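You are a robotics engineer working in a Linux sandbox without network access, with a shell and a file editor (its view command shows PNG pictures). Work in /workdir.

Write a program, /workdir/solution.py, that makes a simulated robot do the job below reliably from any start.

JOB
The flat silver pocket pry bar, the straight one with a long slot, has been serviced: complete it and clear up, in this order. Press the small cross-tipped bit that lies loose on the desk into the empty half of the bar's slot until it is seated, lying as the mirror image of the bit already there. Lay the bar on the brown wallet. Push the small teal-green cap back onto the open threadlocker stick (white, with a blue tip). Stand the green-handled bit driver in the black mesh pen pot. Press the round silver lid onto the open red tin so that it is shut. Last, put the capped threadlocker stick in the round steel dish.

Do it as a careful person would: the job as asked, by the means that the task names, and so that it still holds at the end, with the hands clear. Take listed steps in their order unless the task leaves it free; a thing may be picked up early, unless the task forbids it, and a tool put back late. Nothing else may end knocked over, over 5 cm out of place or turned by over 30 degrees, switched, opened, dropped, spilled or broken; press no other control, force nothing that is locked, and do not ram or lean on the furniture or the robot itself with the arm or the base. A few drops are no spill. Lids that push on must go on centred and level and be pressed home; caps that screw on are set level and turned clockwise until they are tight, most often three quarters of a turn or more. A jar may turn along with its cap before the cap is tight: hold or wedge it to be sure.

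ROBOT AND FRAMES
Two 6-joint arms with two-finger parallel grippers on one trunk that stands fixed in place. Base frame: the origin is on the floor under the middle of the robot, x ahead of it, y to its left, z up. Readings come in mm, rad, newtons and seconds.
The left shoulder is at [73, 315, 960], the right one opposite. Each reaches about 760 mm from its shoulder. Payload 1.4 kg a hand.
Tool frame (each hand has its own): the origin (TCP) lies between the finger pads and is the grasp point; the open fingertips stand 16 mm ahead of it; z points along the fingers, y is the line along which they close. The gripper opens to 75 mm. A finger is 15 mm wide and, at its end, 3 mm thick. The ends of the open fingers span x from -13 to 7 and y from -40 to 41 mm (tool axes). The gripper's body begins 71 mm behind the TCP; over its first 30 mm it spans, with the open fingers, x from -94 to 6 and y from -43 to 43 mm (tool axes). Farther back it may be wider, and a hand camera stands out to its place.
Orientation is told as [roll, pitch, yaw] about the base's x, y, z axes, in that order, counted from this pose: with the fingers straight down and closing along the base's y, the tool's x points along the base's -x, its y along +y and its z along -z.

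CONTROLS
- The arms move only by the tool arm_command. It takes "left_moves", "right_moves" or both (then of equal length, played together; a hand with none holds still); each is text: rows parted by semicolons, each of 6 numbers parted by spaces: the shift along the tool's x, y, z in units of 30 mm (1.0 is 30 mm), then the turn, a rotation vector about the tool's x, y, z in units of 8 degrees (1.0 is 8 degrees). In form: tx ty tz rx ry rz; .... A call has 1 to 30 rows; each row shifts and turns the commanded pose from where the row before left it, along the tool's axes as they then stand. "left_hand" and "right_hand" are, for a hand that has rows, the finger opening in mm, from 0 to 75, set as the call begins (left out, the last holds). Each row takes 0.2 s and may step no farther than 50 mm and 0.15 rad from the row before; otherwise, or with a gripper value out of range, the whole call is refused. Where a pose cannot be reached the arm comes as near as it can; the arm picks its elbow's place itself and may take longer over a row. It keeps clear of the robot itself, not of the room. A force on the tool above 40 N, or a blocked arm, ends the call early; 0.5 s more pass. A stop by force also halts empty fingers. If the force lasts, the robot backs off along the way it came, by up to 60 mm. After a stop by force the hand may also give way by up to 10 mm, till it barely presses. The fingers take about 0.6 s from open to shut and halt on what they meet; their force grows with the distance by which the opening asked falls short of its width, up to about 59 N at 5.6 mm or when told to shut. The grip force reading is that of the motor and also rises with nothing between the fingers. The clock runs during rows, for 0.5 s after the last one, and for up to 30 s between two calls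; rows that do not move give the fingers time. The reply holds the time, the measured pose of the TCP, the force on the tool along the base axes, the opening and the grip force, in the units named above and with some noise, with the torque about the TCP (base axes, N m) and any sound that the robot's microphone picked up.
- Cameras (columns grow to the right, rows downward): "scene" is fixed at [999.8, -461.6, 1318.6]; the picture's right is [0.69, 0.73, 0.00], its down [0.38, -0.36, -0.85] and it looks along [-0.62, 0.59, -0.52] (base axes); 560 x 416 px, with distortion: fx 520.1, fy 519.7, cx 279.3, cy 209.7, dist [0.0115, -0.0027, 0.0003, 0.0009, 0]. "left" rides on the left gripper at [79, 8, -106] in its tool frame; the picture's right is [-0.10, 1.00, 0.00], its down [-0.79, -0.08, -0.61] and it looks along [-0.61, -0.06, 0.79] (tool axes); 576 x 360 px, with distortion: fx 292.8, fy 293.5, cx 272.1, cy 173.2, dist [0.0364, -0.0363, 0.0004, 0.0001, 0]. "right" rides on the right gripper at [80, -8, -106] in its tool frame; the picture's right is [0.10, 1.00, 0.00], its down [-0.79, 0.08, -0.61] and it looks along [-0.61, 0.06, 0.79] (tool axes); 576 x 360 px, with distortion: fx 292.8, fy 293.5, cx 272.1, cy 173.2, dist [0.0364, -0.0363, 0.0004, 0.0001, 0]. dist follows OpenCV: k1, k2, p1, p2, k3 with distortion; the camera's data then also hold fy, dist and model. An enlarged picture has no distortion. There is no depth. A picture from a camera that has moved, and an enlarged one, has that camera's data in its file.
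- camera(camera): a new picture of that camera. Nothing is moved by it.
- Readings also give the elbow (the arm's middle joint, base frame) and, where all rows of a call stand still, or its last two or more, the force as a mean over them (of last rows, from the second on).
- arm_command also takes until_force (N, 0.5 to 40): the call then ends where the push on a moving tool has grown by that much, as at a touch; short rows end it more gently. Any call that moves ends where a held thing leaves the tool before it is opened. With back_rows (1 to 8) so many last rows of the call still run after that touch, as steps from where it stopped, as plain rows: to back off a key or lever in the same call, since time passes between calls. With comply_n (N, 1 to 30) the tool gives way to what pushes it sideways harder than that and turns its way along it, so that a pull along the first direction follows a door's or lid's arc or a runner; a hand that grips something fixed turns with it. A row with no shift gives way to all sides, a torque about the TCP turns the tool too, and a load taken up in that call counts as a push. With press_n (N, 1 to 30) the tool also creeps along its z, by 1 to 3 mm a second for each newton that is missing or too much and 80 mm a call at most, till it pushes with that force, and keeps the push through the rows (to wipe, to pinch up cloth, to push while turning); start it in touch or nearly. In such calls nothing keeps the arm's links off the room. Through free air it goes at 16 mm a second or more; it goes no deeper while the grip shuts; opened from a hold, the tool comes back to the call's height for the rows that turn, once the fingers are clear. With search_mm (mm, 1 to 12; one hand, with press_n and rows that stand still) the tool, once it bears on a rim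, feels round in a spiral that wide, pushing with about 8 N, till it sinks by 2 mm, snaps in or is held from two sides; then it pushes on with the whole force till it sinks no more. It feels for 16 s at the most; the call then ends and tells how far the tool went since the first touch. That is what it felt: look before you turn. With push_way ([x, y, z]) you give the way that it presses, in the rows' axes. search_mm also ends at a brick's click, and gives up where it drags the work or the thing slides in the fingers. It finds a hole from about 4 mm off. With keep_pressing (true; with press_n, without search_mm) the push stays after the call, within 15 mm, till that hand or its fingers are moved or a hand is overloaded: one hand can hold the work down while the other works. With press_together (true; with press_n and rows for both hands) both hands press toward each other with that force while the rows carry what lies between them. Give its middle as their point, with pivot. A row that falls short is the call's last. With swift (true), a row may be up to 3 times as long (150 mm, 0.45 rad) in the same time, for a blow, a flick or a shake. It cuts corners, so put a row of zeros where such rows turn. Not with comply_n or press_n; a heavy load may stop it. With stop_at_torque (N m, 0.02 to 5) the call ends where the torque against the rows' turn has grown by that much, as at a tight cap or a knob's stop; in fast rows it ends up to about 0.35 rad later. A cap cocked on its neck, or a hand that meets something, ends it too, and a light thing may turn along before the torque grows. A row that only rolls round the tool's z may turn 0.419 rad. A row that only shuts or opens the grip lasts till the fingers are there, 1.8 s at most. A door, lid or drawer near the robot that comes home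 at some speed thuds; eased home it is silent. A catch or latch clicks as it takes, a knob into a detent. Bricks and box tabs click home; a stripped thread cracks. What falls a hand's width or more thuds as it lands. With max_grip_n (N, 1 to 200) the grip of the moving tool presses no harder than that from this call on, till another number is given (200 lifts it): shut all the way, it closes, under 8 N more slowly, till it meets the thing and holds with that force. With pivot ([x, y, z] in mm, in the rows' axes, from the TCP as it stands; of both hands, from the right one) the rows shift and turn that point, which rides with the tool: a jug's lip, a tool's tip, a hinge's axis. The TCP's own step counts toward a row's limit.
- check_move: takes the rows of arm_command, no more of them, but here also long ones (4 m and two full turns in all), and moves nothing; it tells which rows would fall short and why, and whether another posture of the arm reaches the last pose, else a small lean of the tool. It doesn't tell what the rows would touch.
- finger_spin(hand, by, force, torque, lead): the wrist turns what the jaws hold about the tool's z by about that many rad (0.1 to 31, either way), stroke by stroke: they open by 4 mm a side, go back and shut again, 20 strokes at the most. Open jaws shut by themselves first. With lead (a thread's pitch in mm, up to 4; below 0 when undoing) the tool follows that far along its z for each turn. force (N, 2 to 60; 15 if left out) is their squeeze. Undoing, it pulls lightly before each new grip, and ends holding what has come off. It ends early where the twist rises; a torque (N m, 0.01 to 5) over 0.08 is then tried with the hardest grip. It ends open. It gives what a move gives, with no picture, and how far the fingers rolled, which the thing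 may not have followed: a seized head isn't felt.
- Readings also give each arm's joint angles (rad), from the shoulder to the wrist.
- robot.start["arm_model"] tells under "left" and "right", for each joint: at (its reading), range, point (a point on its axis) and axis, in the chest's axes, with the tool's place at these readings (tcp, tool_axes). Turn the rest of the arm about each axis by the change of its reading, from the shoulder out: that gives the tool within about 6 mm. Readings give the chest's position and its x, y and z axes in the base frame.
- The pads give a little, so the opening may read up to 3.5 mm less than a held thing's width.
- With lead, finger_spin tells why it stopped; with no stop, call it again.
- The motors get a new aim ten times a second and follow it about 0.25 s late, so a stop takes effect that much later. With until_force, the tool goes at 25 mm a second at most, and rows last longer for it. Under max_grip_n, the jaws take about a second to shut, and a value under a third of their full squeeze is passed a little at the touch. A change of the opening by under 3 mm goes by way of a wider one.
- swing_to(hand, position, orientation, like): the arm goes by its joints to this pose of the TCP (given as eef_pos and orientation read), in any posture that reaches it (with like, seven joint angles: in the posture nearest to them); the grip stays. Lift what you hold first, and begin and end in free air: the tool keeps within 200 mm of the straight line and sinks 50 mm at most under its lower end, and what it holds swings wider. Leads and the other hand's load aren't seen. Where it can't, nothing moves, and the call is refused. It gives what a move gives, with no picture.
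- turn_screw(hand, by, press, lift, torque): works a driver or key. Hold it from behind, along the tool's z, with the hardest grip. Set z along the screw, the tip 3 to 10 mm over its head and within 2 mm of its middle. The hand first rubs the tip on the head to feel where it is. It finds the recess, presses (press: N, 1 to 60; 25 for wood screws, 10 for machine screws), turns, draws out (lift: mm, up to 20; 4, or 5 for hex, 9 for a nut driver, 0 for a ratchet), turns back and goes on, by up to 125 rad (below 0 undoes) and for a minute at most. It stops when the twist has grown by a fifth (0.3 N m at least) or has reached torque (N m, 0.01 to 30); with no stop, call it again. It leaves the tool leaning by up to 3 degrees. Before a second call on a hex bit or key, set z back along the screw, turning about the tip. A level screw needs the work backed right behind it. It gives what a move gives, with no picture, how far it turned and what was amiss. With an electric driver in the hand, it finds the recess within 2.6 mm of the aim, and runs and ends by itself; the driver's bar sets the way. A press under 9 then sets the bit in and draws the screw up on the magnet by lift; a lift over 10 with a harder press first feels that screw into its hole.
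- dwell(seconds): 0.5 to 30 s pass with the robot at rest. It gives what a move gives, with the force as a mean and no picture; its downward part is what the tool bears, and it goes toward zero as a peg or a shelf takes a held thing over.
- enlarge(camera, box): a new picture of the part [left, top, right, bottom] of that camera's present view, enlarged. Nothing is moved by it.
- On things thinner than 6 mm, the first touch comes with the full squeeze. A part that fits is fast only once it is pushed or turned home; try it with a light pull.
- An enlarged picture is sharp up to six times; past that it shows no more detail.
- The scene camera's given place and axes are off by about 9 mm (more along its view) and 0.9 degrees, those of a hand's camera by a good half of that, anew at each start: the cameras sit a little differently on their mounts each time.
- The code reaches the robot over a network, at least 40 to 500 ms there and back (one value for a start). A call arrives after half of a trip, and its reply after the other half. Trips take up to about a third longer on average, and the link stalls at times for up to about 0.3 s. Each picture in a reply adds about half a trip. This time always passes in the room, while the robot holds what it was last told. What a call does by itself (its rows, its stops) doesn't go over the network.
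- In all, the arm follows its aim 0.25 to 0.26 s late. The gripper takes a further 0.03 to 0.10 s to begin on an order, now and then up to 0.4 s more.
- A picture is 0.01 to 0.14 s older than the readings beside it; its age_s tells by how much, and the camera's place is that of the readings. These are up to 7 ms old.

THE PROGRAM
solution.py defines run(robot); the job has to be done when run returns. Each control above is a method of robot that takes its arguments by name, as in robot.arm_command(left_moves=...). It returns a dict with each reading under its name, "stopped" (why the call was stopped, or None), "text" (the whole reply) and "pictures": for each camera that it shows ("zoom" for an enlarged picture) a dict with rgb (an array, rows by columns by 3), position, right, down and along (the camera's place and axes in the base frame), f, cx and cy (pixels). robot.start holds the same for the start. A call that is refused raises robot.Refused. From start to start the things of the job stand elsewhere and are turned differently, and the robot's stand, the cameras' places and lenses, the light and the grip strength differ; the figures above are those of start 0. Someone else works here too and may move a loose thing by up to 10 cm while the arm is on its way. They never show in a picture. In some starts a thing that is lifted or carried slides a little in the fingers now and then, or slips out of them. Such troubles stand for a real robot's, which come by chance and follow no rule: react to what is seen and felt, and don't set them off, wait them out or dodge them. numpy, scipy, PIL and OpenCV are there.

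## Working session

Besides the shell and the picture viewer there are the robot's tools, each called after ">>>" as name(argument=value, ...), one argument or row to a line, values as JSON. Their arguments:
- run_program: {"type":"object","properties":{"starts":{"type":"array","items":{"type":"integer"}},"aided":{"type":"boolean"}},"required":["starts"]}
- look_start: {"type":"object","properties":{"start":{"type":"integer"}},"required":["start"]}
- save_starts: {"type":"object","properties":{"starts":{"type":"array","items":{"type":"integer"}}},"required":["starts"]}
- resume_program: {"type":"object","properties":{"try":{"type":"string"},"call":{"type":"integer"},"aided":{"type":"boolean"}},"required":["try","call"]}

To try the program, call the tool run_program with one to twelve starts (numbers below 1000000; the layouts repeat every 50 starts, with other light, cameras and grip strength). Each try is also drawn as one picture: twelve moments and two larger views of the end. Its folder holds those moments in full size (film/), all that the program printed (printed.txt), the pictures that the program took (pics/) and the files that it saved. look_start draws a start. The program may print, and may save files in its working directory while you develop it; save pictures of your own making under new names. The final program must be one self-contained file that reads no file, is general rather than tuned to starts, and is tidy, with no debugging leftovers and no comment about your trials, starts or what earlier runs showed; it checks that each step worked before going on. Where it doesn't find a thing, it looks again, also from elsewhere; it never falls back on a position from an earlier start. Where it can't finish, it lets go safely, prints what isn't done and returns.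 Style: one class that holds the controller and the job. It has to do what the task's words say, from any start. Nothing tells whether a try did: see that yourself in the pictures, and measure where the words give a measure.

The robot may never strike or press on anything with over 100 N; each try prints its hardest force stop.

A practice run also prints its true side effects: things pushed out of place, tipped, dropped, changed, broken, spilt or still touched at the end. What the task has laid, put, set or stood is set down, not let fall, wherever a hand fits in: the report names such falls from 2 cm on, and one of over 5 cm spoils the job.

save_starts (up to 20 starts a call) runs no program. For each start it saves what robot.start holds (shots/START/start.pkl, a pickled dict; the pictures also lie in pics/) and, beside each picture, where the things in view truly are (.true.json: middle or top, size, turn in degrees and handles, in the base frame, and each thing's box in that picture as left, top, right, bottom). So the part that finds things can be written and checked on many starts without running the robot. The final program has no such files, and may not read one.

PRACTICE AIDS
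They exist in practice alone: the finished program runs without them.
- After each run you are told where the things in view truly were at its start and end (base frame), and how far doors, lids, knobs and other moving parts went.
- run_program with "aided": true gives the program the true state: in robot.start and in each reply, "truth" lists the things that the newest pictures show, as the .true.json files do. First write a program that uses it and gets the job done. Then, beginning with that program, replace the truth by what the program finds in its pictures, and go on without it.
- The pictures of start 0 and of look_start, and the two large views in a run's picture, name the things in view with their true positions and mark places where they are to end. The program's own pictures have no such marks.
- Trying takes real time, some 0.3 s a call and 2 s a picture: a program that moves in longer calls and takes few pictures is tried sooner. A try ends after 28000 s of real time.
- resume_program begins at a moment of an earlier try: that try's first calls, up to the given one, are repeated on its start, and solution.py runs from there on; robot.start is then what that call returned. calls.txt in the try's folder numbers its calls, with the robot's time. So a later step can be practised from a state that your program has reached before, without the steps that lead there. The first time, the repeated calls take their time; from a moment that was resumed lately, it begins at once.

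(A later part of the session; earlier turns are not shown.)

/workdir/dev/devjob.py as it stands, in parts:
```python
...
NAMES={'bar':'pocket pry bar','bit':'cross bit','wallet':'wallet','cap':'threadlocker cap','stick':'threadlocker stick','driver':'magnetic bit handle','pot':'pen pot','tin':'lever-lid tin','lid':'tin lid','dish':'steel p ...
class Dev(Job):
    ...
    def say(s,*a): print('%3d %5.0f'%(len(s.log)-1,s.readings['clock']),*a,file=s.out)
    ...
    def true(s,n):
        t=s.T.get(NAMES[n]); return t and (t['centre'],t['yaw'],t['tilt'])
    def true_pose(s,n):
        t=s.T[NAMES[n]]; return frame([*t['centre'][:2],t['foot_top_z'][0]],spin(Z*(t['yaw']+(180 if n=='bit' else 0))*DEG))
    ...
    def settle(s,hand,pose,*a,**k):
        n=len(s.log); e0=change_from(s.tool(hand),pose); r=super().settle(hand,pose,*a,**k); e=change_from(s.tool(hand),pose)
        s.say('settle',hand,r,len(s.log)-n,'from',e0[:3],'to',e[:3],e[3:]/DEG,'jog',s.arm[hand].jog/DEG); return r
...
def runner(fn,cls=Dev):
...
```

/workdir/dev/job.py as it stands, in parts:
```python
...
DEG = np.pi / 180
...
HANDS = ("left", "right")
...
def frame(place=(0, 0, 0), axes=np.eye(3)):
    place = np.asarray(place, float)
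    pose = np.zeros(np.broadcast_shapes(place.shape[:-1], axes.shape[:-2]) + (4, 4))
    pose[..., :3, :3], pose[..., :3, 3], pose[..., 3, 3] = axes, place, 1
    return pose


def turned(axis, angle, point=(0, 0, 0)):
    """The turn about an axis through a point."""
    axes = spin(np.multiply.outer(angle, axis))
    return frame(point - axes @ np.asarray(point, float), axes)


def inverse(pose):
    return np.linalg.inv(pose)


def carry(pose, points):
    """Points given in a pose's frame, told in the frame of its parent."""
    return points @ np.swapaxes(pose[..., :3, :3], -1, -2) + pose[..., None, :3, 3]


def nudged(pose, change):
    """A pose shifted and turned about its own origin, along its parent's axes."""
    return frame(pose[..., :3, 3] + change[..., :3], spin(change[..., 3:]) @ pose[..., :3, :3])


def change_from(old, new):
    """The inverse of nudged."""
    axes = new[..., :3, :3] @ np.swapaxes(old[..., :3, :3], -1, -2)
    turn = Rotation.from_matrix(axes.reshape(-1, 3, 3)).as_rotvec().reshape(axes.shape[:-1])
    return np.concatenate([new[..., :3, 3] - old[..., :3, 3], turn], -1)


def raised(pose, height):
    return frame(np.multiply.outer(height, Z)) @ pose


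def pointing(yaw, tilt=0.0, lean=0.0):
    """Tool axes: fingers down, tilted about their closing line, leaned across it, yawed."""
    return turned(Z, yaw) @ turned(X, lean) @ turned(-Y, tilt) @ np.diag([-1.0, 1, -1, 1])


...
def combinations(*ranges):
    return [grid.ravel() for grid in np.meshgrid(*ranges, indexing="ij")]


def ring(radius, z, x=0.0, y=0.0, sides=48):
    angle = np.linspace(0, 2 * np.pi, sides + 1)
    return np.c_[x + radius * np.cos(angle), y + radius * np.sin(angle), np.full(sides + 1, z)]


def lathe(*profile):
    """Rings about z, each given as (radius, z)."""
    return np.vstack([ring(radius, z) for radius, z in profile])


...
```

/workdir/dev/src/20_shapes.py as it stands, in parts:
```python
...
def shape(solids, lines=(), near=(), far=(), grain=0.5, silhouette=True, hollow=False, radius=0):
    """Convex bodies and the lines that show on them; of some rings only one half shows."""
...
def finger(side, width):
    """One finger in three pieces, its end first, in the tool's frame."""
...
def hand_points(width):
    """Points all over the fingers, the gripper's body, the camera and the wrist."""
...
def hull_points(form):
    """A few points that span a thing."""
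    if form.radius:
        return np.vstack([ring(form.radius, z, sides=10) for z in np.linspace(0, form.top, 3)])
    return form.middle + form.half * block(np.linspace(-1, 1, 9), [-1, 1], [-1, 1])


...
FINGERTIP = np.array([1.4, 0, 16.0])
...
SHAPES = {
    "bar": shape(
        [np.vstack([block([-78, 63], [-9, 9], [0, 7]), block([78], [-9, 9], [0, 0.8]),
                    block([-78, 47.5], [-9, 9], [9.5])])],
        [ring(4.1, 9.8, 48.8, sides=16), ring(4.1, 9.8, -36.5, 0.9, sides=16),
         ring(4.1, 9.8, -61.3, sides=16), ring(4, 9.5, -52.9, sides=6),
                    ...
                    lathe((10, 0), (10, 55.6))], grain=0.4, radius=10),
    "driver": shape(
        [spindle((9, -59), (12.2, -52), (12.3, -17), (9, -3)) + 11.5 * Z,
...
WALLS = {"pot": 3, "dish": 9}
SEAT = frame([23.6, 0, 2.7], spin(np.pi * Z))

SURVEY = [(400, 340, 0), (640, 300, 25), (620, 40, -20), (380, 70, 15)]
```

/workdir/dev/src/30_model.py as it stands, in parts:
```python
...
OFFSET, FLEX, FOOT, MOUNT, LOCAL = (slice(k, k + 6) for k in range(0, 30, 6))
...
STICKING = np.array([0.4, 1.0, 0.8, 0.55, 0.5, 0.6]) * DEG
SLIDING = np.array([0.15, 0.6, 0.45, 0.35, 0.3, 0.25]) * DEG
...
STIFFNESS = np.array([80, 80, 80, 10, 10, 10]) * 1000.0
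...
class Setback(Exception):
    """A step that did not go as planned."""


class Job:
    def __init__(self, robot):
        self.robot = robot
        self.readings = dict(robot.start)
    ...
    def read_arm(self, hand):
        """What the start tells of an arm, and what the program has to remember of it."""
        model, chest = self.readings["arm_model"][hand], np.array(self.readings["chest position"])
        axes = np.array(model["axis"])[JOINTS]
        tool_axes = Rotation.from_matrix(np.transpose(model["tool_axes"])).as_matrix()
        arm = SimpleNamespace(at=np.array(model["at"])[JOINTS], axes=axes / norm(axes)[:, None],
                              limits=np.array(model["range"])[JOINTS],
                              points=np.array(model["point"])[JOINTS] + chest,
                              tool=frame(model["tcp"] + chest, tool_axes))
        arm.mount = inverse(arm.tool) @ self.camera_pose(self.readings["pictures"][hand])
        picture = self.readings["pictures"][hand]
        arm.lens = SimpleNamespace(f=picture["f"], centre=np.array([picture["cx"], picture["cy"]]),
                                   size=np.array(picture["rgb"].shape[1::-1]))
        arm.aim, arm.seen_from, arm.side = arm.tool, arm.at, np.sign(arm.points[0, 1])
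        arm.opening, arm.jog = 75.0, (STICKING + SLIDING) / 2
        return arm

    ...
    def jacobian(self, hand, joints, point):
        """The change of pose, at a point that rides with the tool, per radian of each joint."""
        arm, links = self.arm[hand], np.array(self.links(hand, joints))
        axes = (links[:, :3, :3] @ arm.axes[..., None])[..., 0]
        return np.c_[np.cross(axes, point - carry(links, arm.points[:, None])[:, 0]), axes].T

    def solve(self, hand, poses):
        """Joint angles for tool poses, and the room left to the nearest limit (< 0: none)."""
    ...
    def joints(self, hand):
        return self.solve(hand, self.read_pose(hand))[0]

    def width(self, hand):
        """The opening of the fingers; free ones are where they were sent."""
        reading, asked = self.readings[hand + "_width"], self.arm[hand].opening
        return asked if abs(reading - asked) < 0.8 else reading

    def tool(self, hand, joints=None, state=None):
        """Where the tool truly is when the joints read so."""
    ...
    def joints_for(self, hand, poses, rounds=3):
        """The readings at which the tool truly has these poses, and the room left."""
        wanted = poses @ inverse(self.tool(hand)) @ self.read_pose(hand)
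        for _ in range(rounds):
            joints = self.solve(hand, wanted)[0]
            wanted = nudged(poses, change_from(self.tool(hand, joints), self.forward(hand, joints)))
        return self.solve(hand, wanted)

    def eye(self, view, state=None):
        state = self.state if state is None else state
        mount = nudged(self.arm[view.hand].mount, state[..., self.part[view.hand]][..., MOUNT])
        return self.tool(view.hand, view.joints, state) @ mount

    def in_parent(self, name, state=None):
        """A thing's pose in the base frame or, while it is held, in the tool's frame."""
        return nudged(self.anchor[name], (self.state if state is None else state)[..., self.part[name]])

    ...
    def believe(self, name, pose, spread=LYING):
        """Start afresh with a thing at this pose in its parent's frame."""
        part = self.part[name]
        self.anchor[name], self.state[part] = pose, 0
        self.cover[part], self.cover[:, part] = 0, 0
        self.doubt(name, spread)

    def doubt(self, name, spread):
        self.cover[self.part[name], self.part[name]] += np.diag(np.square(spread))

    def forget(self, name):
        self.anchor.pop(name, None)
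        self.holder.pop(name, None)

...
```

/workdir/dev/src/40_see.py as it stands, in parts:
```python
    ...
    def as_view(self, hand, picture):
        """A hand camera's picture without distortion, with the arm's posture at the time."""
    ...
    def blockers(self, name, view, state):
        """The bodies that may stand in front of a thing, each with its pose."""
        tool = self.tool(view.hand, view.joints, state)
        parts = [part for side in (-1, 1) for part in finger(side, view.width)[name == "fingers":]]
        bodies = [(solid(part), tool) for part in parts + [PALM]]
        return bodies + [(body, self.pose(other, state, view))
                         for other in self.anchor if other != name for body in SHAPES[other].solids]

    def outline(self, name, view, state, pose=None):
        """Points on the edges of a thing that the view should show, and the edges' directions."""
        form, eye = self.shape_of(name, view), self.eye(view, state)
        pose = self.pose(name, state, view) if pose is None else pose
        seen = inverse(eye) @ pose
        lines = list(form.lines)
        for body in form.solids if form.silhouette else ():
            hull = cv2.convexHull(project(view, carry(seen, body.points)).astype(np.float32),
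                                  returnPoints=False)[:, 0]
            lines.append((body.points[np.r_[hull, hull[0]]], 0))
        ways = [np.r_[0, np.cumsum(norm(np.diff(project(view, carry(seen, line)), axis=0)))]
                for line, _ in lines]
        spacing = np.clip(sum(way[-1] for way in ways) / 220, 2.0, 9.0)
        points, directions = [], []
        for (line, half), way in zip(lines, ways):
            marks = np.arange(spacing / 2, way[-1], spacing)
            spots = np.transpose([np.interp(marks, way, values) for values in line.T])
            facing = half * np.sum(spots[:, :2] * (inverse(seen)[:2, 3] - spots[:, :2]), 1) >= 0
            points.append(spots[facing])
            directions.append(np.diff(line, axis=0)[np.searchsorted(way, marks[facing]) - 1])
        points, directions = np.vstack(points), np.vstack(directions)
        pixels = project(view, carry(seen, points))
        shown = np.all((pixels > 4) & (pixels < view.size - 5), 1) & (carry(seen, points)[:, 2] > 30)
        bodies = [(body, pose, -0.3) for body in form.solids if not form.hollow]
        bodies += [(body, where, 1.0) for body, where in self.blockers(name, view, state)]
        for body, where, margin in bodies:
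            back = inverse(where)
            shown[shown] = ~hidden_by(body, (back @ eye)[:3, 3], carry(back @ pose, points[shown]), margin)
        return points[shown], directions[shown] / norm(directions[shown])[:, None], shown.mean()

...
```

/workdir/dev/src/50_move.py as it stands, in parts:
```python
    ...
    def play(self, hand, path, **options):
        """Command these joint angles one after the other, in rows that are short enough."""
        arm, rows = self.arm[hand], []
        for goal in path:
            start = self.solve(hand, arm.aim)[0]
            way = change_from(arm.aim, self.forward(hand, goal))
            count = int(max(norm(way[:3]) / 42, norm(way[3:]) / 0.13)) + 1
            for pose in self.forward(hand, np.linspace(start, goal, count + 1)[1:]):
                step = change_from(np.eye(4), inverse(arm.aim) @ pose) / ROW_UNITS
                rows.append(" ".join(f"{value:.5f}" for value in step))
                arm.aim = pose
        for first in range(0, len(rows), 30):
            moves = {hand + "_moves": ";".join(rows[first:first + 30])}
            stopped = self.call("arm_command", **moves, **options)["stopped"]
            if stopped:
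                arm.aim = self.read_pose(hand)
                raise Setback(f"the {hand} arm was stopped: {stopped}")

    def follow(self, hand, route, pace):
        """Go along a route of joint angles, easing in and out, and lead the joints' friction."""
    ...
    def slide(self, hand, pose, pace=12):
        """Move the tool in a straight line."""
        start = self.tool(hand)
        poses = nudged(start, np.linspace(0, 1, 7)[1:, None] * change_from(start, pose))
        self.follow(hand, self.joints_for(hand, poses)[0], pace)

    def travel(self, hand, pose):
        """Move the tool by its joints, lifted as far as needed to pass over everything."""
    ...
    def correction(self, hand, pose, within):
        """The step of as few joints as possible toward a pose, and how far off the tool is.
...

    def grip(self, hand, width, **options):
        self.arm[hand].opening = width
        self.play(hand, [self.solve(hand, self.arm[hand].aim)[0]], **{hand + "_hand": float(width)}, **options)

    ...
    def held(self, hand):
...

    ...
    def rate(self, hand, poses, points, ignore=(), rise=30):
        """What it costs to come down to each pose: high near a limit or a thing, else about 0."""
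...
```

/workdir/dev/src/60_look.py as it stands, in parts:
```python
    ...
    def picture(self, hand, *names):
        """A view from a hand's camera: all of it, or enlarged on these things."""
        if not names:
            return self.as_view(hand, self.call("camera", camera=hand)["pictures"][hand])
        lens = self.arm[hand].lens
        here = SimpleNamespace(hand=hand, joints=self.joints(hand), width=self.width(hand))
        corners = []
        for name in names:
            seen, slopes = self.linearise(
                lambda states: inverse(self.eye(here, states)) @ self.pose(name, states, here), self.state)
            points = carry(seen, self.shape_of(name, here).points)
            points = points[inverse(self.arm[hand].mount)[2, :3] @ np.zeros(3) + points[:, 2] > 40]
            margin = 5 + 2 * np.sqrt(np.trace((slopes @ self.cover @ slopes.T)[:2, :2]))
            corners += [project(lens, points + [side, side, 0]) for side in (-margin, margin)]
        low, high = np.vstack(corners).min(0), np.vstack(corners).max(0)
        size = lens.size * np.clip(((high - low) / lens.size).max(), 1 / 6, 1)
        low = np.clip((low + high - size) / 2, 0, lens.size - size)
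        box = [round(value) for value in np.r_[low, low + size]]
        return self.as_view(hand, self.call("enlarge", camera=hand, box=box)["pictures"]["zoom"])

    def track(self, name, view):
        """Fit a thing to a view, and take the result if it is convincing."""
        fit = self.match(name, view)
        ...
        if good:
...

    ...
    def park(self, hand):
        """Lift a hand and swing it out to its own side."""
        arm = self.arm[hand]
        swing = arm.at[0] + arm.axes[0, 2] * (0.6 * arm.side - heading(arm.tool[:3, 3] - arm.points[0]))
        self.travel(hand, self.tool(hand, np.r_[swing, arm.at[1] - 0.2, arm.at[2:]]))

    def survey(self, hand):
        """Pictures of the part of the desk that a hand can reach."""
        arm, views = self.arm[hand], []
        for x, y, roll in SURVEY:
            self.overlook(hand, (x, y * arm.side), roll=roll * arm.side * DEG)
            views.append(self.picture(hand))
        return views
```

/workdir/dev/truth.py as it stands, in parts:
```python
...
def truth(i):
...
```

```bash
cd /workdir/dev; python - <<'E'
s=open('src/20_shapes.py').read()
s=s[:s.index('SURVEY =')]+'''
# Postures from which each hand's camera sees its side of the desk.
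SURVEY = {
    "left": [(0.33, 0.22, 1.57, 1.37, 1.57, -0.35), (0.31, 0.15, 1.65, 1.24, 1.51, 0.44),
             (0.74, -0.18, 1.27, 1.45, 1.46, 1.36), (0.16, 0.29, 1.03, 1.27, 1.22, 1.51)],
    "right": [(0.09, 0.51, 1.16, 1.45, 1.25, 0.63), (0.61, 0.34, 1.21, 1.45, 1.89, -0.08),
              (0.08, 0.12, 1.36, 1.44, 1.49, -1.02), (0.27, 0.41, 0.71, 1.20, 1.50, -1.60)],
}

'''
s=s.replace('''    "driver": shape(''','''    "capped stick": shape([lathe((10, 55.6), (10, 78.6), (9, 79.6)), lathe((10, 0), (10, 55.6))],
                          near=[ring(9, 79.6)], grain=0.4, radius=10),
    "driver": shape(''')
open('src/20_shapes.py','w').write(s)
s=open('src/60_look.py').read()
s=s.replace("points[inverse(self.arm[hand].mount)[2, :3] @ np.zeros(3) + points[:, 2] > 40]","points[points[:, 2] > 40]")
s=s[:s.index('    def survey')]+'''    def survey(self, hand):
        """Pictures of a hand's side of the desk; the open fingers show where its camera sits."""
        views = []
        for posture in SURVEY[hand]:
            self.follow(hand, [posture], 38)
            if not views:
                self.track("fingers", self.picture(hand, "fingers"))
                self.grip(hand, 0)
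            views.append(self.picture(hand))
        self.park(hand)
        return views

    def look(self, hand, *names):
        """Measure things in one enlarged picture; one that is not there is searched for."""
        view = self.picture(hand, *names)
        for name in names:
            if not self.track(name, view):
                self.doubt(name, SHIFTED)
                if not self.track(name, view):
                    raise Missing(name)

'''
s=s.replace('''self.tool(hand, np.r_[swing, arm.at[1] - 0.2, arm.at[2:]]))
''','''self.tool(hand, np.r_[swing, arm.at[1] - 0.2, arm.at[2:]]))
        arm.parked = True
''')
open('src/60_look.py','w').write(s)
s=open('src/30_model.py').read()
s=s.replace('''    """A step that did not go as planned."""
''','''    """A step that did not go as planned."""


class Missing(Setback):
    """A thing is not where it was believed to be."""
''').replace("LYING = ","SHIFTED = np.r_[4, 4, 0, 0, 0, 4 * DEG]\nLYING = ").replace("arm.opening, arm.jog = 75.0, (STICKING + SLIDING) / 2","arm.opening, arm.jog, arm.parked = 75.0, (STICKING + SLIDING) / 2, False")
open('src/30_model.py','w').write(s)
s=open('src/40_see.py').read()
a=s.index('        return bodies + [(body, self.pose(other'); b=s.index('    def outline')
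s=s[:a]+'''        for other in set(self.anchor) - {name, HOMES.get(name)}:
            bodies += [(body, self.pose(other, state, view)) for body in SHAPES[other].solids]
        return bodies

'''+s[b:]
open('src/40_see.py','w').write(s)
s=open('src/20_shapes.py').read()
s=s.replace('WALLS = ','HOMES = {"bit": "bar", "bar": "wallet", "cap": "stick", "driver": "pot", "lid": "tin",\n         "capped stick": "dish"}\nWALLS = ')
open('src/20_shapes.py','w').write(s)
s=open('src/50_move.py').read()
s=s.replace('''        arm, rows = self.arm[hand], []
''','''        arm, rows = self.arm[hand], []
        arm.parked = False
''')
s=s.replace('''    def grip(self''','''    def press(self, hand, pose, newtons, depth):
        """Push straight down through a pose, harder and harder, but no deeper than this below it."""
        for force in np.arange(3, newtons + 1, 4):
            sunk = pose[2, 3] - self.tool(hand)[2, 3]
            if sunk > depth:
                break
            goal = self.joints_for(hand, raised(pose, -sunk - 1))[0]
            give = -self.jacobian(hand, goal, carry(pose, FINGERTIP)[0])[2] / STIFFNESS
            start, goal = self.solve(hand, self.arm[hand].aim)[0], goal + give * force
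            self.play(hand, [*np.linspace(start, goal, 3)[1:], goal])
        sunk = pose[2, 3] - self.tool(hand)[2, 3]
        start = self.solve(hand, self.arm[hand].aim)[0]
        self.play(hand, np.linspace(start, self.joints_for(hand, raised(pose, -sunk))[0], 5)[1:])
        return sunk

    def grip(self''')
open('src/50_move.py','w').write(s)
E
cat > src/70_handle.py <<'E'
    # ------------------------------------------------------------ handling

    @staticmethod
    def grasps(name):
        """Tool poses in a thing's frame by which it can be picked up, and their costs."""
        grip = GRIPS[name]
        yaws = np.arange(0, 360, 15) if SHAPES[name].radius else [180, 0]
        spot, yaw, tilt, lean = combinations(range(len(grip.spots)), yaws, grip.tilts, grip.leans)
        spot = np.array(grip.spots, float)[spot]
        poses = pointing(yaw * DEG, tilt * DEG, lean * DEG)
        poses[:, :3, 3] = spot[:, :3] - poses[:, :3, :3] @ (FINGERTIP - grip.depth * Z)
        tips = np.vstack([finger(side, grip.opening)[0][:4] for side in (-1, 1)])
        poses[:, 2, 3] += np.maximum(grip.floor - carry(poses, tips)[..., 2].min(1), 0)
        return poses, spot[:, 3] + (abs(tilt) + 3 * abs(lean)) / 40

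    def plan(self, name):
        """The best hand and grasp with which to take a thing to its home."""
        grasps, costs = self.grasps(name)
        goals, goal_costs = self.goals(name)
        home, best = HOMES[name], (np.inf, None, None)
        for hand in HANDS:
            cost = costs + self.rate(hand, self.pose(name) @ grasps, hand_points(GRIPS[name].opening), [name])
            for k in np.argsort(cost)[:150]:
                if cost[k] >= best[0]:
                    break
                total = cost[k] + np.min(goal_costs + self.rate_goals(hand, name, grasps[k], goals))
                best = min(best, (total, hand, grasps[k]), key=lambda option: option[0])
        if best[1] is None:
            raise Setback(f"no hand can take the {name} to the {home}")
        return best[1:]

    def rate_goals(self, hand, name, grasp, goals):
        home = HOMES[name]
        load = carry(inverse(grasp), hull_points(SHAPES[name]))
        poses = self.pose(home) @ goals @ grasp
        ignore = [name] if home in WALLS else [name, home]
        return self.rate(hand, poses, np.vstack([hand_points(GRIPS[name].opening), load]), ignore, GRIPS[name].rise)

    def goals(self, name):
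        """Poses in the frame of its home at which a thing may be let go, and their costs."""
        turn = np.arange(0, 360, 10) * DEG
        if name == "bit":
            return SEAT[None], np.zeros(1)
        if name == "bar":
            return raised(turned(Z, turn), 18), 0.5 * np.sin(turn) ** 2
        if name == "driver":
            end, turn, lean, way = combinations([1, -1], turn[::2], [0, 10 * DEG, 20 * DEG], turn[::6])
            upright = turned(Z, turn) @ turned(Y, end * np.pi / 2) @ frame([0, 0, -11.5])
            leaning = turned(Z, way) @ frame(np.outer(-58 * np.tan(lean), X)) @ turned(Y, lean) @ turned(Z, -way)
            return raised(leaning @ raised(upright, 61), 4), lean
        height = {"cap": 55.6, "lid": 51, "capped stick": 1.5}[name]
        return raised(turned(Z, turn), height), np.zeros(len(turn))

    def use(self, hand):
        other = HANDS[hand == "left"]
        if not self.arm[other].parked:
            self.park(other)

    def pick(self, name):
        """Pick a thing up, with a grasp that suits its home; gives the hand."""
        (hand, grasp), grip = self.plan(name), GRIPS[name]
        self.use(hand)
        hover = max(SHAPES[name].top - carry(grasp, FINGERTIP)[0, 2], 0) + 30
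        self.grip(hand, grip.opening)
        self.travel(hand, raised(self.pose(name) @ grasp, hover))
        self.look(hand, name)
        self.slide(hand, raised(self.pose(name) @ grasp, hover - 22))
        self.settle(hand, raised(self.pose(name) @ grasp, hover - 22), 1.5, 3)
        self.look(hand, name)
        self.settle(hand, raised(self.pose(name) @ grasp, hover - 22), 1.0, 3)
        self.slide(hand, raised(self.pose(name) @ grasp, 2.5 * (grip.floor < 1)), 6)
        self.settle(hand, raised(self.pose(name) @ grasp, 2.5 * (grip.floor < 1)), 1.0, 1.2)
        if grip.floor < 1:
            self.lower(hand, 4)
        self.grip(hand, 0, max_grip_n=grip.force)
        self.take(name, hand)
        self.slide(hand, raised(self.tool(hand), hover), 8)
        if not grip.width - 5 < self.width(hand) < grip.width + 3:
            raise Missing(name)
        self.look(hand, name)
        return hand

    def lower(self, hand, way):
        """Come down by this much, or until something is in the way."""
        step = self.correction(hand, raised(self.tool(hand), -way), np.r_[1, 1, 0.5, np.full(3, 2 * DEG)])[0]
        start, lead = self.joints(hand), np.sign(step) * SLIDING
        self.play(hand, [start + lead + step * share for share in (0.4, 0.8, 1, 1)])

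    def take(self, name, hand):
        """From now on the thing rides with the tool, between whose fingers it has been centred."""
        pose = inverse(self.tool(hand)) @ self.pose(name)
        if not SHAPES[name].radius:
            side = np.sign(pose[1, 1])
            pose = nudged(pose, np.r_[0, 0, 0, np.cross(pose[:3, 1], side * Y)])
        middle = carry(pose, SHAPES[name].middle)[0]
        self.holder[name] = hand
        self.believe(name, nudged(pose, -middle[1] * np.eye(6)[1]), TAKEN)

    def bring(self, name):
        """Carry a held thing above its home and measure both; gives its goal there."""
        hand, home = self.holder[name], HOMES[name]
        goals, costs = self.goals(name)
        costs = costs + self.rate_goals(hand, name, inverse(self.in_parent(name)), goals)
        if np.isinf(costs.min()):
            raise Setback(f"the {name} cannot be taken to the {home}")
        goal = goals[costs.argmin()]
        self.travel(hand, self.tool_for(name, goal, GRIPS[name].rise))
        self.doubt(name, SLID)
        self.look(hand, name, home)
        return goal

    def tool_for(self, name, goal, height=0.0):
        """The tool's pose that holds a thing this high above its goal."""
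        return raised(self.pose(HOMES[name]) @ goal @ inverse(self.in_parent(name)), height)

    def release(self, name, opening):
        hand = self.holder[name]
        pose = self.pose(name)
        self.grip(hand, opening)
        del self.holder[name]
        self.believe(name, pose, TAKEN)

E
cat >> src/20_shapes.py <<'E'

def grip_of(spots, width, opening, force, depth, floor, rise, tilts, leans=(0,)):
    """How a thing is held. Each spot is (x, y, z, cost); depth counts from the fingertips,
    which stay this far above its floor; rise is the height from which it comes down at its home."""
    return SimpleNamespace(**locals())


GRIPS = {
    "bit": grip_of([(-6.9, 0, 3.2, 0)], 7.3, 18, 25, 3, 0, 30, range(-10, 41, 5), range(-12, 13, 3)),
    "bar": grip_of([(0, 0, 4.5, 0), (-15, 0, 4.5, 0.5), (15, 0, 4.5, 0.5)], 18, 36, 45, 3, 1.5, 30,
                   range(-10, 51, 5), range(-12, 13, 3)),
    "cap": grip_of([(0, 0, 14, 0)], 20, 38, 45, 8, 4, 40, range(0, 61, 5)),
    "driver": grip_of([(-45, 0, 11.5, 0), (-35, 0, 11.5, 0.4)], 24.5, 46, 55, 8, 3, 115,
                      range(-30, 61, 10), range(-30, 31, 15)),
    "lid": grip_of([(0, 0, 6.6, 0)], 68, 75, 30, 3.5, 2, 30, range(-10, 31, 5)),
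    "capped stick": grip_of([(0, 0, 46, 0)], 20, 38, 45, 8, 4, 65, range(0, 71, 5)),
}

E
python - <<'E'
s=open('/workdir/dev/src/30_model.py').read()
s=s.replace("SHIFTED = ","TAKEN = np.r_[1.5, 0.5, 1.0, 1.5 * DEG, 3 * DEG, 1.5 * DEG]\nSLID = np.r_[1.0, 0.2, 1.0, 0.5 * DEG, 2 * DEG, 0.5 * DEG]\nSHIFTED = ")
open('/workdir/dev/src/30_model.py','w').write(s)
E
cat >> devjob.py <<'E'
NAMES['capped stick']='threadlocker stick'
def start_aided(d):
    for h in HANDS:
        d.track('fingers',d.as_view(h,d.readings['pictures'][h]))
    for h in HANDS: d.follow(h,[d.arm[h].at-[0,.2,0,0,0,0]],30)
    d.park('right')
    V=d.survey('left')+d.survey('right')
    for n in NAMES:
        if n!='capped stick' and NAMES[n] in d.T: d.believe(n,d.true_pose(n),np.r_[3,3,.1,.003,.003,.02*(not SHAPES[n].radius)])
    for v in V:
        for n in ['bar','lid','wallet','tin','dish','stick','cap']: d.track(n,v)
    for h in HANDS:
        e=d.state[d.part[h]]; d.say(h,e[OFFSET]/DEG,e[FOOT][:3],e[MOUNT][:3],np.sqrt(np.diag(d.cover))[d.part[h]][MOUNT][:3])
E
cat > e9.py <<'E'
from devjob import *
def rel(d,a,b):
    return 'true %s %s'%(d.T[NAMES[a]],d.true(b))
def main(d):
    start_aided(d)
    h=d.pick('bit'); d.say('width',d.width(h),'in hand',d.in_parent('bit')[:3,3])
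    g=d.bring('bit')
    d.slide(h,d.tool_for('bit',g,11),6); d.settle(h,d.tool_for('bit',g,11),1,1.5); d.look(h,'bit','bar')
    d.settle(h,d.tool_for('bit',g,8.3),.6,.8); d.look(h,'bit','bar'); d.say('rel',change_from(SEAT,inverse(d.pose('bar'))@d.pose('bit')))
    d.release('bit',12); d.picture(h,'bit'); d.say(rel(d,'bit','bar'))
    d.slide(h,raised(d.tool(h),25),8); d.grip(h,0)
    d.believe('bit',d.pose('bar')@raised(SEAT,1),np.r_[1.5,1.5,1.5,.1,.1,.05]); v=d.picture(h,'bit'); d.track('bit',v); d.say('rel',change_from(SEAT,inverse(d.pose('bar'))@d.pose('bit')))
    A=(inverse(d.pose('bar'))@d.tool(h))[:3,:3]
    P=lambda z: d.pose('bar')@frame(np.array([29.5,0,z])-A@FINGERTIP,A)
    d.slide(h,P(15),6); d.settle(h,P(14),.7,1.2); d.picture(h,'bit'); d.lower(h,4)
    for F in (4,12,24):
        d.say('press',F,d.press(h,P(9.1),F,3)); d.picture(h,'bit'); d.say(rel(d,'bit','bar'))
    d.slide(h,raised(d.tool(h),35),8); v=d.picture(h,'bit'); d.doubt('bit',np.r_[1.5,1.5,1.5,.1,.1,.05]); d.track('bit',v); d.say('rel',change_from(SEAT,inverse(d.pose('bar'))@d.pose('bit')))
run=runner(main)
E
echo "import sys; sys.path.insert(0,'/workdir/dev')
from e9 import run" > ../solution.py
cat > t8.py <<'E'
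from off import *
import time
j,V,T=load('005_start5'); j.readings.update(pickle.load(open('/workdir/runs/005_start5/log.pkl','rb'))[0][2])
NAMES['capped stick']=NAMES['stick']
for s in range(40):
    T=truth(s); out=[]; j.anchor={}
    for n in NAMES:
        if NAMES[n] in T and n!='capped stick': j.believe(n,true_pose(T,n))
    t=time.time()
    for n in GRIPS:
        if n=='capped stick': j.believe(n,j.pose('stick')); j.forget('stick')
        if n not in j.anchor: continue
        try:
            h,g=j.plan(n); z=g[:3,2]; out.append('%s:%s %.0f'%(n[:3],h[0],np.arccos(-z[2])/DEG))
        except Setback as e: out.append(n[:3]+':NONE')
        j.forget(n)
    print(s,*out,'%.1fs'%(time.time()-t))
E
python t8.py
```

```text
0 bit:l 20 bar:l 0 dri:l 20 lid:l nan cap:l 45 4.9s
1 bit:l 0 bar:l 10 cap:r 15 dri:r 0 lid:l 0 cap:NONE 3.3s
2 bit:l 9 bar:l 9 cap:r 0 dri:r 10 lid:l 0 cap:r 30 7.3s
3 bit:l 0 bar:l 0 cap:r 25 dri:r 31 lid:l 0 cap:l 45 3.7s
4 bit:l 10 bar:l 0 cap:r 45 dri:r 30 cap:l 50 2.3s
5 bit:l 0 bar:l 0 cap:r 0 dri:r 15 lid:l 0 cap:l 35 5.9s
6 bit:l 6 bar:l 6 dri:r 10 lid:l 0 cap:r 20 8.8s
7 bit:l 9 bar:l 9 cap:r 0 dri:r 10 lid:l 0 cap:r 35 5.6s
8 bit:l 10 bar:l 10 cap:r 20 dri:r 10 lid:l 0 cap:NONE 3.0s
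9 bit:l 0 bar:l 25 cap:r 0 dri:r 30 lid:r 0 cap:NONE 4.2s
10 bit:l 0 bar:l 0 cap:r 20 dri:r 10 lid:l 0 cap:l 35 5.1s
11 bit:l 0 bar:l 20 cap:r 20 dri:r 10 lid:l 0 cap:l 45 5.5s
12 bit:l 5 bar:l 30 cap:r 35 dri:NONE lid:l 0 cap:l 50 4.8s
13 bit:l 15 bar:l 15 cap:l 45 dri:NONE lid:l 0 cap:NONE 2.3s
14 bit:l 0 bar:l 0 cap:r 25 dri:NONE lid:l 0 cap:l 40 3.6s
15 bit:l 0 bar:l 5 cap:r 20 dri:r 0 lid:l 0 cap:l 50 2.9s
16 bit:l 0 bar:l 30 cap:r 30 dri:r 15 cap:l 50 2.3s
17 bit:l 0 bar:l 25 cap:r 25 dri:NONE lid:l 0 cap:l 45 4.0s
18 bit:l 0 bar:l 0 cap:r 5 dri:r 15 lid:l 0 cap:l 30 7.1s
19 bit:l 0 bar:l 0 cap:r 0 dri:r 0 lid:l 0 cap:NONE 4.3s
20 bit:l 30 bar:l 9 cap:r 20 dri:r 15 lid:l 0 cap:l 60 5.5s
21 bit:l 5 bar:l 0 cap:r 20 dri:r 0 lid:l 0 cap:l 45 3.5s
22 bit:l 0 bar:l 6 cap:r 0 dri:r 0 lid:l 0 cap:r 25 6.1s
23 bit:l 15 bar:l 0 cap:l 30 dri:l 30 cap:l 40 3.3s
24 bit:l 5 bar:l 0 cap:r 35 dri:r 40 lid:l 0 cap:l 55 6.0s
25 bit:l 10 bar:l 5 cap:l 40 dri:l 10 cap:l 60 3.1s
26 bit:l 5 bar:l 10 cap:r 0 dri:r 10 lid:l nan cap:r 55 3.6s
27 bit:l 10 bar:l 10 cap:r 35 dri:r 10 lid:r 0 cap:NONE 3.2s
28 bit:l 0 bar:l 0 cap:r 25 dri:r 0 lid:l 0 cap:l 35 5.5s
29 bit:l 0 bar:l 0 cap:r 20 dri:r 18 lid:l 0 cap:r 55 3.1s
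30 bit:l 5 bar:l 15 cap:r 25 dri:NONE lid:l 0 cap:NONE 3.4s
31 bit:l 0 bar:l 10 cap:r 0 dri:r 30 lid:r 0 cap:r 45 4.0s
32 bit:l 5 bar:l 0 cap:r 25 dri:r 10 lid:l 5 cap:NONE 4.1s
33 bit:l 15 bar:l 0 cap:r 15 dri:r 10 lid:l 0 cap:l 30 5.1s
34 bit:l 25 bar:l 20 cap:NONE dri:r 10 lid:l 0 cap:l 60 2.4s
35 bit:l 0 bar:l 15 cap:r 0 dri:r 10 lid:r 0 cap:NONE 3.8s
36 bit:l 0 bar:l 20 cap:r 35 dri:r 10 cap:l 45 2.5s
37 bit:l 20 bar:l 10 cap:r 45 dri:r 10 lid:l 0 cap:l 45 2.9s
38 bit:l 10 bar:l 30 cap:r 40 dri:NONE lid:l 0 cap:l 60 3.3s
39 bit:l 5 bar:l 0 cap:r 25 dri:r 10 lid:l 0 cap:l 60 2.9s/workdir/dev/t8.py:14: RuntimeWarning: invalid value encountered in arccos
  h,g=j.plan(n); z=g[:3,2]; out.append('%s:%s %.0f'%(n[:3],h[0],np.arccos(-z[2])/DEG))
```

>>> run_program(
  starts=[5,3],
  aided=true,
)

```text
start 5: the program ran to its end; ended at 72 s after 42 calls; force stops 0; side effects: none; picture: runs/012_start5/film.png
truly, at the start (base frame, mm): pocket pry bar middle [412.0, 341.0, 764.0], turned -47.0 degrees; wallet middle [491.0, 156.0, 769.0], turned 43.0 degrees; threadlocker stick middle [431.0, -137.0, 794.0], turned -91.0 degrees; magnetic bit handle middle [370.0, -69.0, 771.0], turned 139.0 degrees; pen pot middle [606.0, -231.0, 809.0], turned -53.0 degrees; lever-lid tin middle [309.0, 84.0, 789.0], turned 139.0 degrees; steel parts dish middle [591.0, 24.0, 781.0], turned 42.0 degrees; tip-end screw middle [445.0, 305.0, 767.0], turned -47.0 degrees; pry bar cover plate middle [403.0, 350.0, 768.0], turned -47.0 degrees; flat bit middle [404.0, 349.0, 766.0], turned -47.0 degrees; notch screw middle [387.0, 368.0, 767.0], turned -47.0 degrees; socket-end screw middle [370.0, 386.0, 767.0], turned -47.0 degrees; cross bit middle [341.0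, 214.0, 763.0], turned -45.0 degrees; tin lid middle [276.0, 177.0, 764.0], turned -45.0 degrees; threadlocker cap middle [503.0, -62.0, 772.0], turned -45.0 degrees; wristwatch middle [743.0, 474.0, 765.0], turned -48.0 degrees
truly, at the end (base frame, mm): pocket pry bar middle [412.0, 341.0, 764.0], turned -47.0 degrees; wallet middle [491.0, 156.0, 769.0], turned 43.0 degrees; threadlocker stick middle [431.0, -137.0, 794.0], turned -91.0 degrees; magnetic bit handle middle [370.0, -69.0, 771.0], turned 139.0 degrees; pen pot middle [606.0, -231.0, 809.0], turned -53.0 degrees; lever-lid tin middle [309.0, 84.0, 789.0], turned 139.0 degrees; steel parts dish middle [591.0, 24.0, 781.0], turned 42.0 degrees; cross bit middle [342.0, 215.0, 763.0], turned -45.0 degrees; tin lid middle [276.0, 177.0, 764.0], turned -45.0 degrees; flat bit middle [404.0, 349.0, 766.0], turned -47.0 degrees; pry bar cover plate middle [403.0, 350.0, 768.0], turned -47.0 degrees; notch screw middle [387.0, 368.0, 767.0], turned -47.0 degrees; socket-end screw middle [370.0, 386.0, 767.0], turned -47.0 degrees; threadlocker cap middle [503.0, -62.0, 772.0], turned -45.0 degrees
truly, parts that move: calliper slide slides from 0 (shut) to 100 (open) mm: -0 at the start, -0 to -0 on the way, -0 at the end
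FAILED Missing('bit')

start 3: the program ran to its end; ended at 155 s after 85 calls; force stops 0; side effects: none; picture: runs/012_start3/film.png
truly, at the start (base frame, mm): pocket pry bar middle [482.0, 340.0, 764.0], turned -47.0 degrees; wallet middle [536.0, 168.0, 769.0], turned -133.0 degrees; threadlocker stick middle [562.0, -121.0, 794.0], turned -33.0 degrees; magnetic bit handle middle [466.0, -68.0, 771.0], turned -24.0 degrees; pen pot middle [718.0, -148.0, 809.0], turned -175.0 degrees; lever-lid tin middle [357.0, 12.0, 789.0], turned -128.0 degrees; steel parts dish middle [664.0, 42.0, 781.0], turned 165.0 degrees; pry bar cover plate middle [473.0, 349.0, 768.0], turned -47.0 degrees; flat bit middle [474.0, 348.0, 766.0], turned -47.0 degrees; socket-end screw middle [440.0, 385.0, 767.0], turned -47.0 degrees; cross bit middle [411.0, 213.0, 763.0], turned -45.0 degrees; tip-end screw middle [515.0, 304.0, 767.0], turned -47.0 degrees; tin lid middle [346.0, 177.0, 764.0], turned -45.0 degrees; threadlocker cap middle [573.0, -63.0, 772.0], turned -45.0 degrees
truly, at the end (base frame, mm): pocket pry bar middle [482.0, 340.0, 764.0], turned -47.0 degrees; wallet middle [536.0, 168.0, 769.0], turned -133.0 degrees; threadlocker stick middle [562.0, -121.0, 794.0], turned -33.0 degrees; magnetic bit handle middle [466.0, -68.0, 771.0], turned -24.0 degrees; pen pot middle [718.0, -148.0, 809.0], turned -175.0 degrees; lever-lid tin middle [357.0, 12.0, 789.0], turned -128.0 degrees; steel parts dish middle [664.0, 42.0, 781.0], turned 165.0 degrees; cross bit middle [497.0, 323.0, 765.0], turned -47.0 degrees; tip-end screw middle [515.0, 304.0, 767.0], turned -47.0 degrees; flat bit middle [474.0, 348.0, 766.0], turned -47.0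 degrees; pry bar cover plate middle [473.0, 349.0, 768.0], turned -47.0 degrees; tin lid middle [346.0, 177.0, 764.0], turned -45.0 degrees; wristwatch middle [813.0, 474.0, 765.0], turned -48.0 degrees; threadlocker cap middle [573.0, -63.0, 772.0], turned -45.0 degrees
```

```bash
cd /workdir; for s in 5 3; do grep -v "f29[0-9] \|not in view" runs/012_start$s/out.txt | cut -c1-260; done
```

```text
  5     9 match left f717 fingers sc0.76 q0.69 sh0.54 su1 
 16    27 match right f713 fingers sc0.86 q0.90 sh0.55 su4 
 25    43 left [ 0.53 -1.14  0.76  2.12  1.76 -2.18] [26.28 -4.27 -9.84] [-3.64  1.59  2.1 ] [0.41 0.69 0.34]
 25    43 right [ 1.35 -1.94  1.7   3.42  0.63  3.24] [20.49  2.76  1.63] [-3.14  5.16  2.19] [0.32 0.67 0.27]
 28    50 match left f1079 bit sc0.61 q0.55 sh0.94 su2 est [343.5 215.2 763.2] yaw 135.6 tilt 0.0 true ([341.0, 214.0, 763.0], -45.0, 0)
 29    52 settle left True 0 from [ 1.19 -0.37  1.03] to [ 1.19 -0.37  1.03] [-0.17  0.01  0.19] jog [0.27 0.8  0.63 0.45 0.4  0.42]
 30    52 match left f1425 bit sc0.59 q0.19 sh0.94 su15 est [343.3 215.5 763.2] yaw 135.6 tilt 0.0 true ([341.0, 214.0, 763.0], -45.0, 0)
 30    52 match left f1425 bit sc0.74 q0.51 sh0.94 su1 est [344.1 217.6 763.2] yaw 133.9 tilt 0.0 true ([341.0, 214.0, 763.0], -45.0, 0)
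 34    58 settle left True 4 from [1.66 1.92 0.91] to [-0.34  0.48  0.67] [-0.21  0.23  0.27] jog [0.39 0.98 0.63 0.45 0.61 0.35]
 39    66 settle left True 4 from [ 1.21 -0.06  1.36] to [ 0.87 -0.28  0.06] [-0.11  0.17  0.39] jog [0.39 0.99 0.63 0.35 0.61 0.35]
 42    71 Traceback (most recent call last):
  File "/workdir/dev/devjob.py", line 56, in run
    try: fn(d)
         ~~^^^
  File "/workdir/dev/e9.py", line 6, in main
    h=d.pick('bit'); d.say('width',d.width(h),'in hand',d.in_parent('bit')[:3,3])
  File "/workdir/runs/012_start5/job_used.py", line 948, in pick
    raise Missing(name)
job.Missing: bit

  5    10 match left f758 fingers sc0.80 q0.76 sh0.56 su1 
 16    32 match right f722 fingers sc0.78 q0.88 sh0.56 su3 
 25    52 left [-0.55 -1.51  0.73 -0.69 -1.41  1.7 ] [ 5.77  0.83 -9.92] [ 3.86 -3.13 -1.34] [0.36 0.65 0.32]
 25    52 right [-1.88 -0.54  1.36 -3.18  0.82 -0.57] [-48.78  -6.14  -1.34] [0.01 2.56 3.42] [0.35 0.68 0.32]
 28    60 match left f1149 bit sc0.77 q0.86 sh0.94 su1 est [412.6 212.8 763.2] yaw 134.5 tilt 0.0 true ([411.0, 213.0, 763.0], -45.0, 0)
 30    65 settle left True 1 from [ 1.49 -0.38  0.85] to [1.11 0.01 0.75] [ 0.12 -0.18 -0.1 ] jog [0.27 0.8  0.63 0.53 0.4  0.42]
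 31    65 match left f1549 bit sc0.64 q0.63 sh0.94 su2 est [412.6 212.8 763.2] yaw 134.5 tilt 0.0 true ([411.0, 213.0, 763.0], -45.0, 0)
 33    70 settle left True 2 from [1.56 0.47 0.56] to [ 0.69 -0.04  0.66] [ 0.07  0.15 -0.17] jog [0.27 0.8  0.63 0.66 0.47 0.42]
 35    73 settle left True 1 from [ 1.95 -0.64  0.57] to [-0.58 -0.28  0.55] [0.15 0.24 0.11] jog [0.27 0.8  0.63 0.63 0.47 0.42]
 39    80 match left f1283 bit sc0.62 q0.60 sh0.51 su1 est [410.  213.5 797.6] yaw 134.9 tilt 1.2 true ([409.0, 213.0, 798.0], -45.0, 8)
 39    80 width 6.4 in hand [ 7.87  0.28 13.71]
 41    84 match left f283 bit sc0.45 q0.43 sh0.55 su1 est [496.2 318.2 797. ] yaw 133.6 tilt 1.5 true ([496.0, 316.0, 799.0], -47.0, 7)
 41    84 match left f283 bar sc0.71 q0.78 sh0.43 su17 est [481.3 337.3 763.5] yaw -47.0 tilt 0.1 true ([482.0, 340.0, 764.0], -47.0, 0)
 43    88 settle left True 1 from [-1.49  0.29 -2.  ] to [ 0.42  0.7  -0.23] [ 0.27 -0.13  0.1 ] jog [0.27 0.77 0.63 0.51 0.47 0.42]
 44    88 match left f283 bit sc0.65 q0.37 sh0.52 su1 est [497.4 319.  777.1] yaw 132.6 tilt 0.5 true ([497.0, 321.0, 776.0], -48.0, 8)
 44    88 match left f283 bar sc0.80 q0.71 sh0.42 su3 est [481.5 337.3 763.5] yaw -47.0 tilt 0.2 true ([482.0, 340.0, 764.0], -47.0, 0)
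 58   114 settle left False 14 from [ 0.81  0.76 -3.08] to [ 1.41 -0.21  1.31] [-0.73 -0.29  0.17] jog [0.27 1.06 0.63 0.39 0.43 0.47]
 59   114 match left f283 bit sc0.66 q0.54 sh0.52 su0 est [496.5 319.7 773.1] yaw 132.7 tilt 0.6 true ([497.0, 322.0, 772.0], -48.0, 8)
 59   114 match left f283 bar sc0.83 q0.75 sh0.41 su2 est [481.5 337.3 763.5] yaw -47.1 tilt 0.2 true ([482.0, 340.0, 764.0], -47.0, 0)
 59   114 rel [-1.31 -0.39  7.26  0.    0.01 -0.  ]
 61   117 true {'name': 'cross bit', 'centre': [498.0, 323.0, 770.0], 'size': [25.0, 7.0, 6.0], 'yaw': -47.0, 'tilt': 11, 'foot_top_z': [766.0, 774.0]} ([482.0, 340.0, 764.0], -47.0, 0)
 64   121 match left f1303 bit sc0.60 q0.49 sh0.80 su2 est [498.8 319.2 767.6] yaw 134.3 tilt 1.4 true ([498.0, 323.0, 770.0], -47.0, 11)
 64   121 rel [ 2.57  0.73  1.64 -0.01  0.03  0.02]
 70   133 settle left True 5 from [ 0.86 -0.34 -1.42] to [ 0.17 -0.03  0.85] [ 0.02  0.16 -0.11] jog [0.27 1.22 0.63 0.66 0.43 0.32]
 74   139 press 4 -0.30133874575221853
 75   139 true {'name': 'cross bit', 'centre': [498.0, 323.0, 769.0], 'size': [25.0, 7.0, 6.0], 'yaw': -47.0, 'tilt': 3, 'foot_top_z': [765.0, 772.0]} ([482.0, 340.0, 764.0], -47.0, 0)
 77   143 SOUND ['heard: snap']
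 78   145 press 12 3.2182931565522495
 79   145 true {'name': 'cross bit', 'centre': [497.0, 323.0, 766.0], 'size': [25.0, 7.0, 6.0], 'yaw': -47.0, 'tilt': 11, 'foot_top_z': [762.0, 769.0]} ([482.0, 340.0, 764.0], -47.0, 0)
 82   151 press 24 3.8217217307627607
 83   151 true {'name': 'cross bit', 'centre': [497.0, 323.0, 765.0], 'size': [25.0, 7.0, 6.0], 'yaw': -47.0, 'tilt': 6, 'foot_top_z': [762.0, 769.0]} ([482.0, 340.0, 764.0], -47.0, 0)
 85   154 match left f1728 bit sc0.57 q0.55 sh0.94 su4 est [497.2 320.1 766.2] yaw 132.9 tilt 6.0 true ([497.0, 323.0, 765.0], -47.0, 6)
 85   154 rel [ 0.47  0.07  0.3  -0.04  0.1  -0.  ]
```

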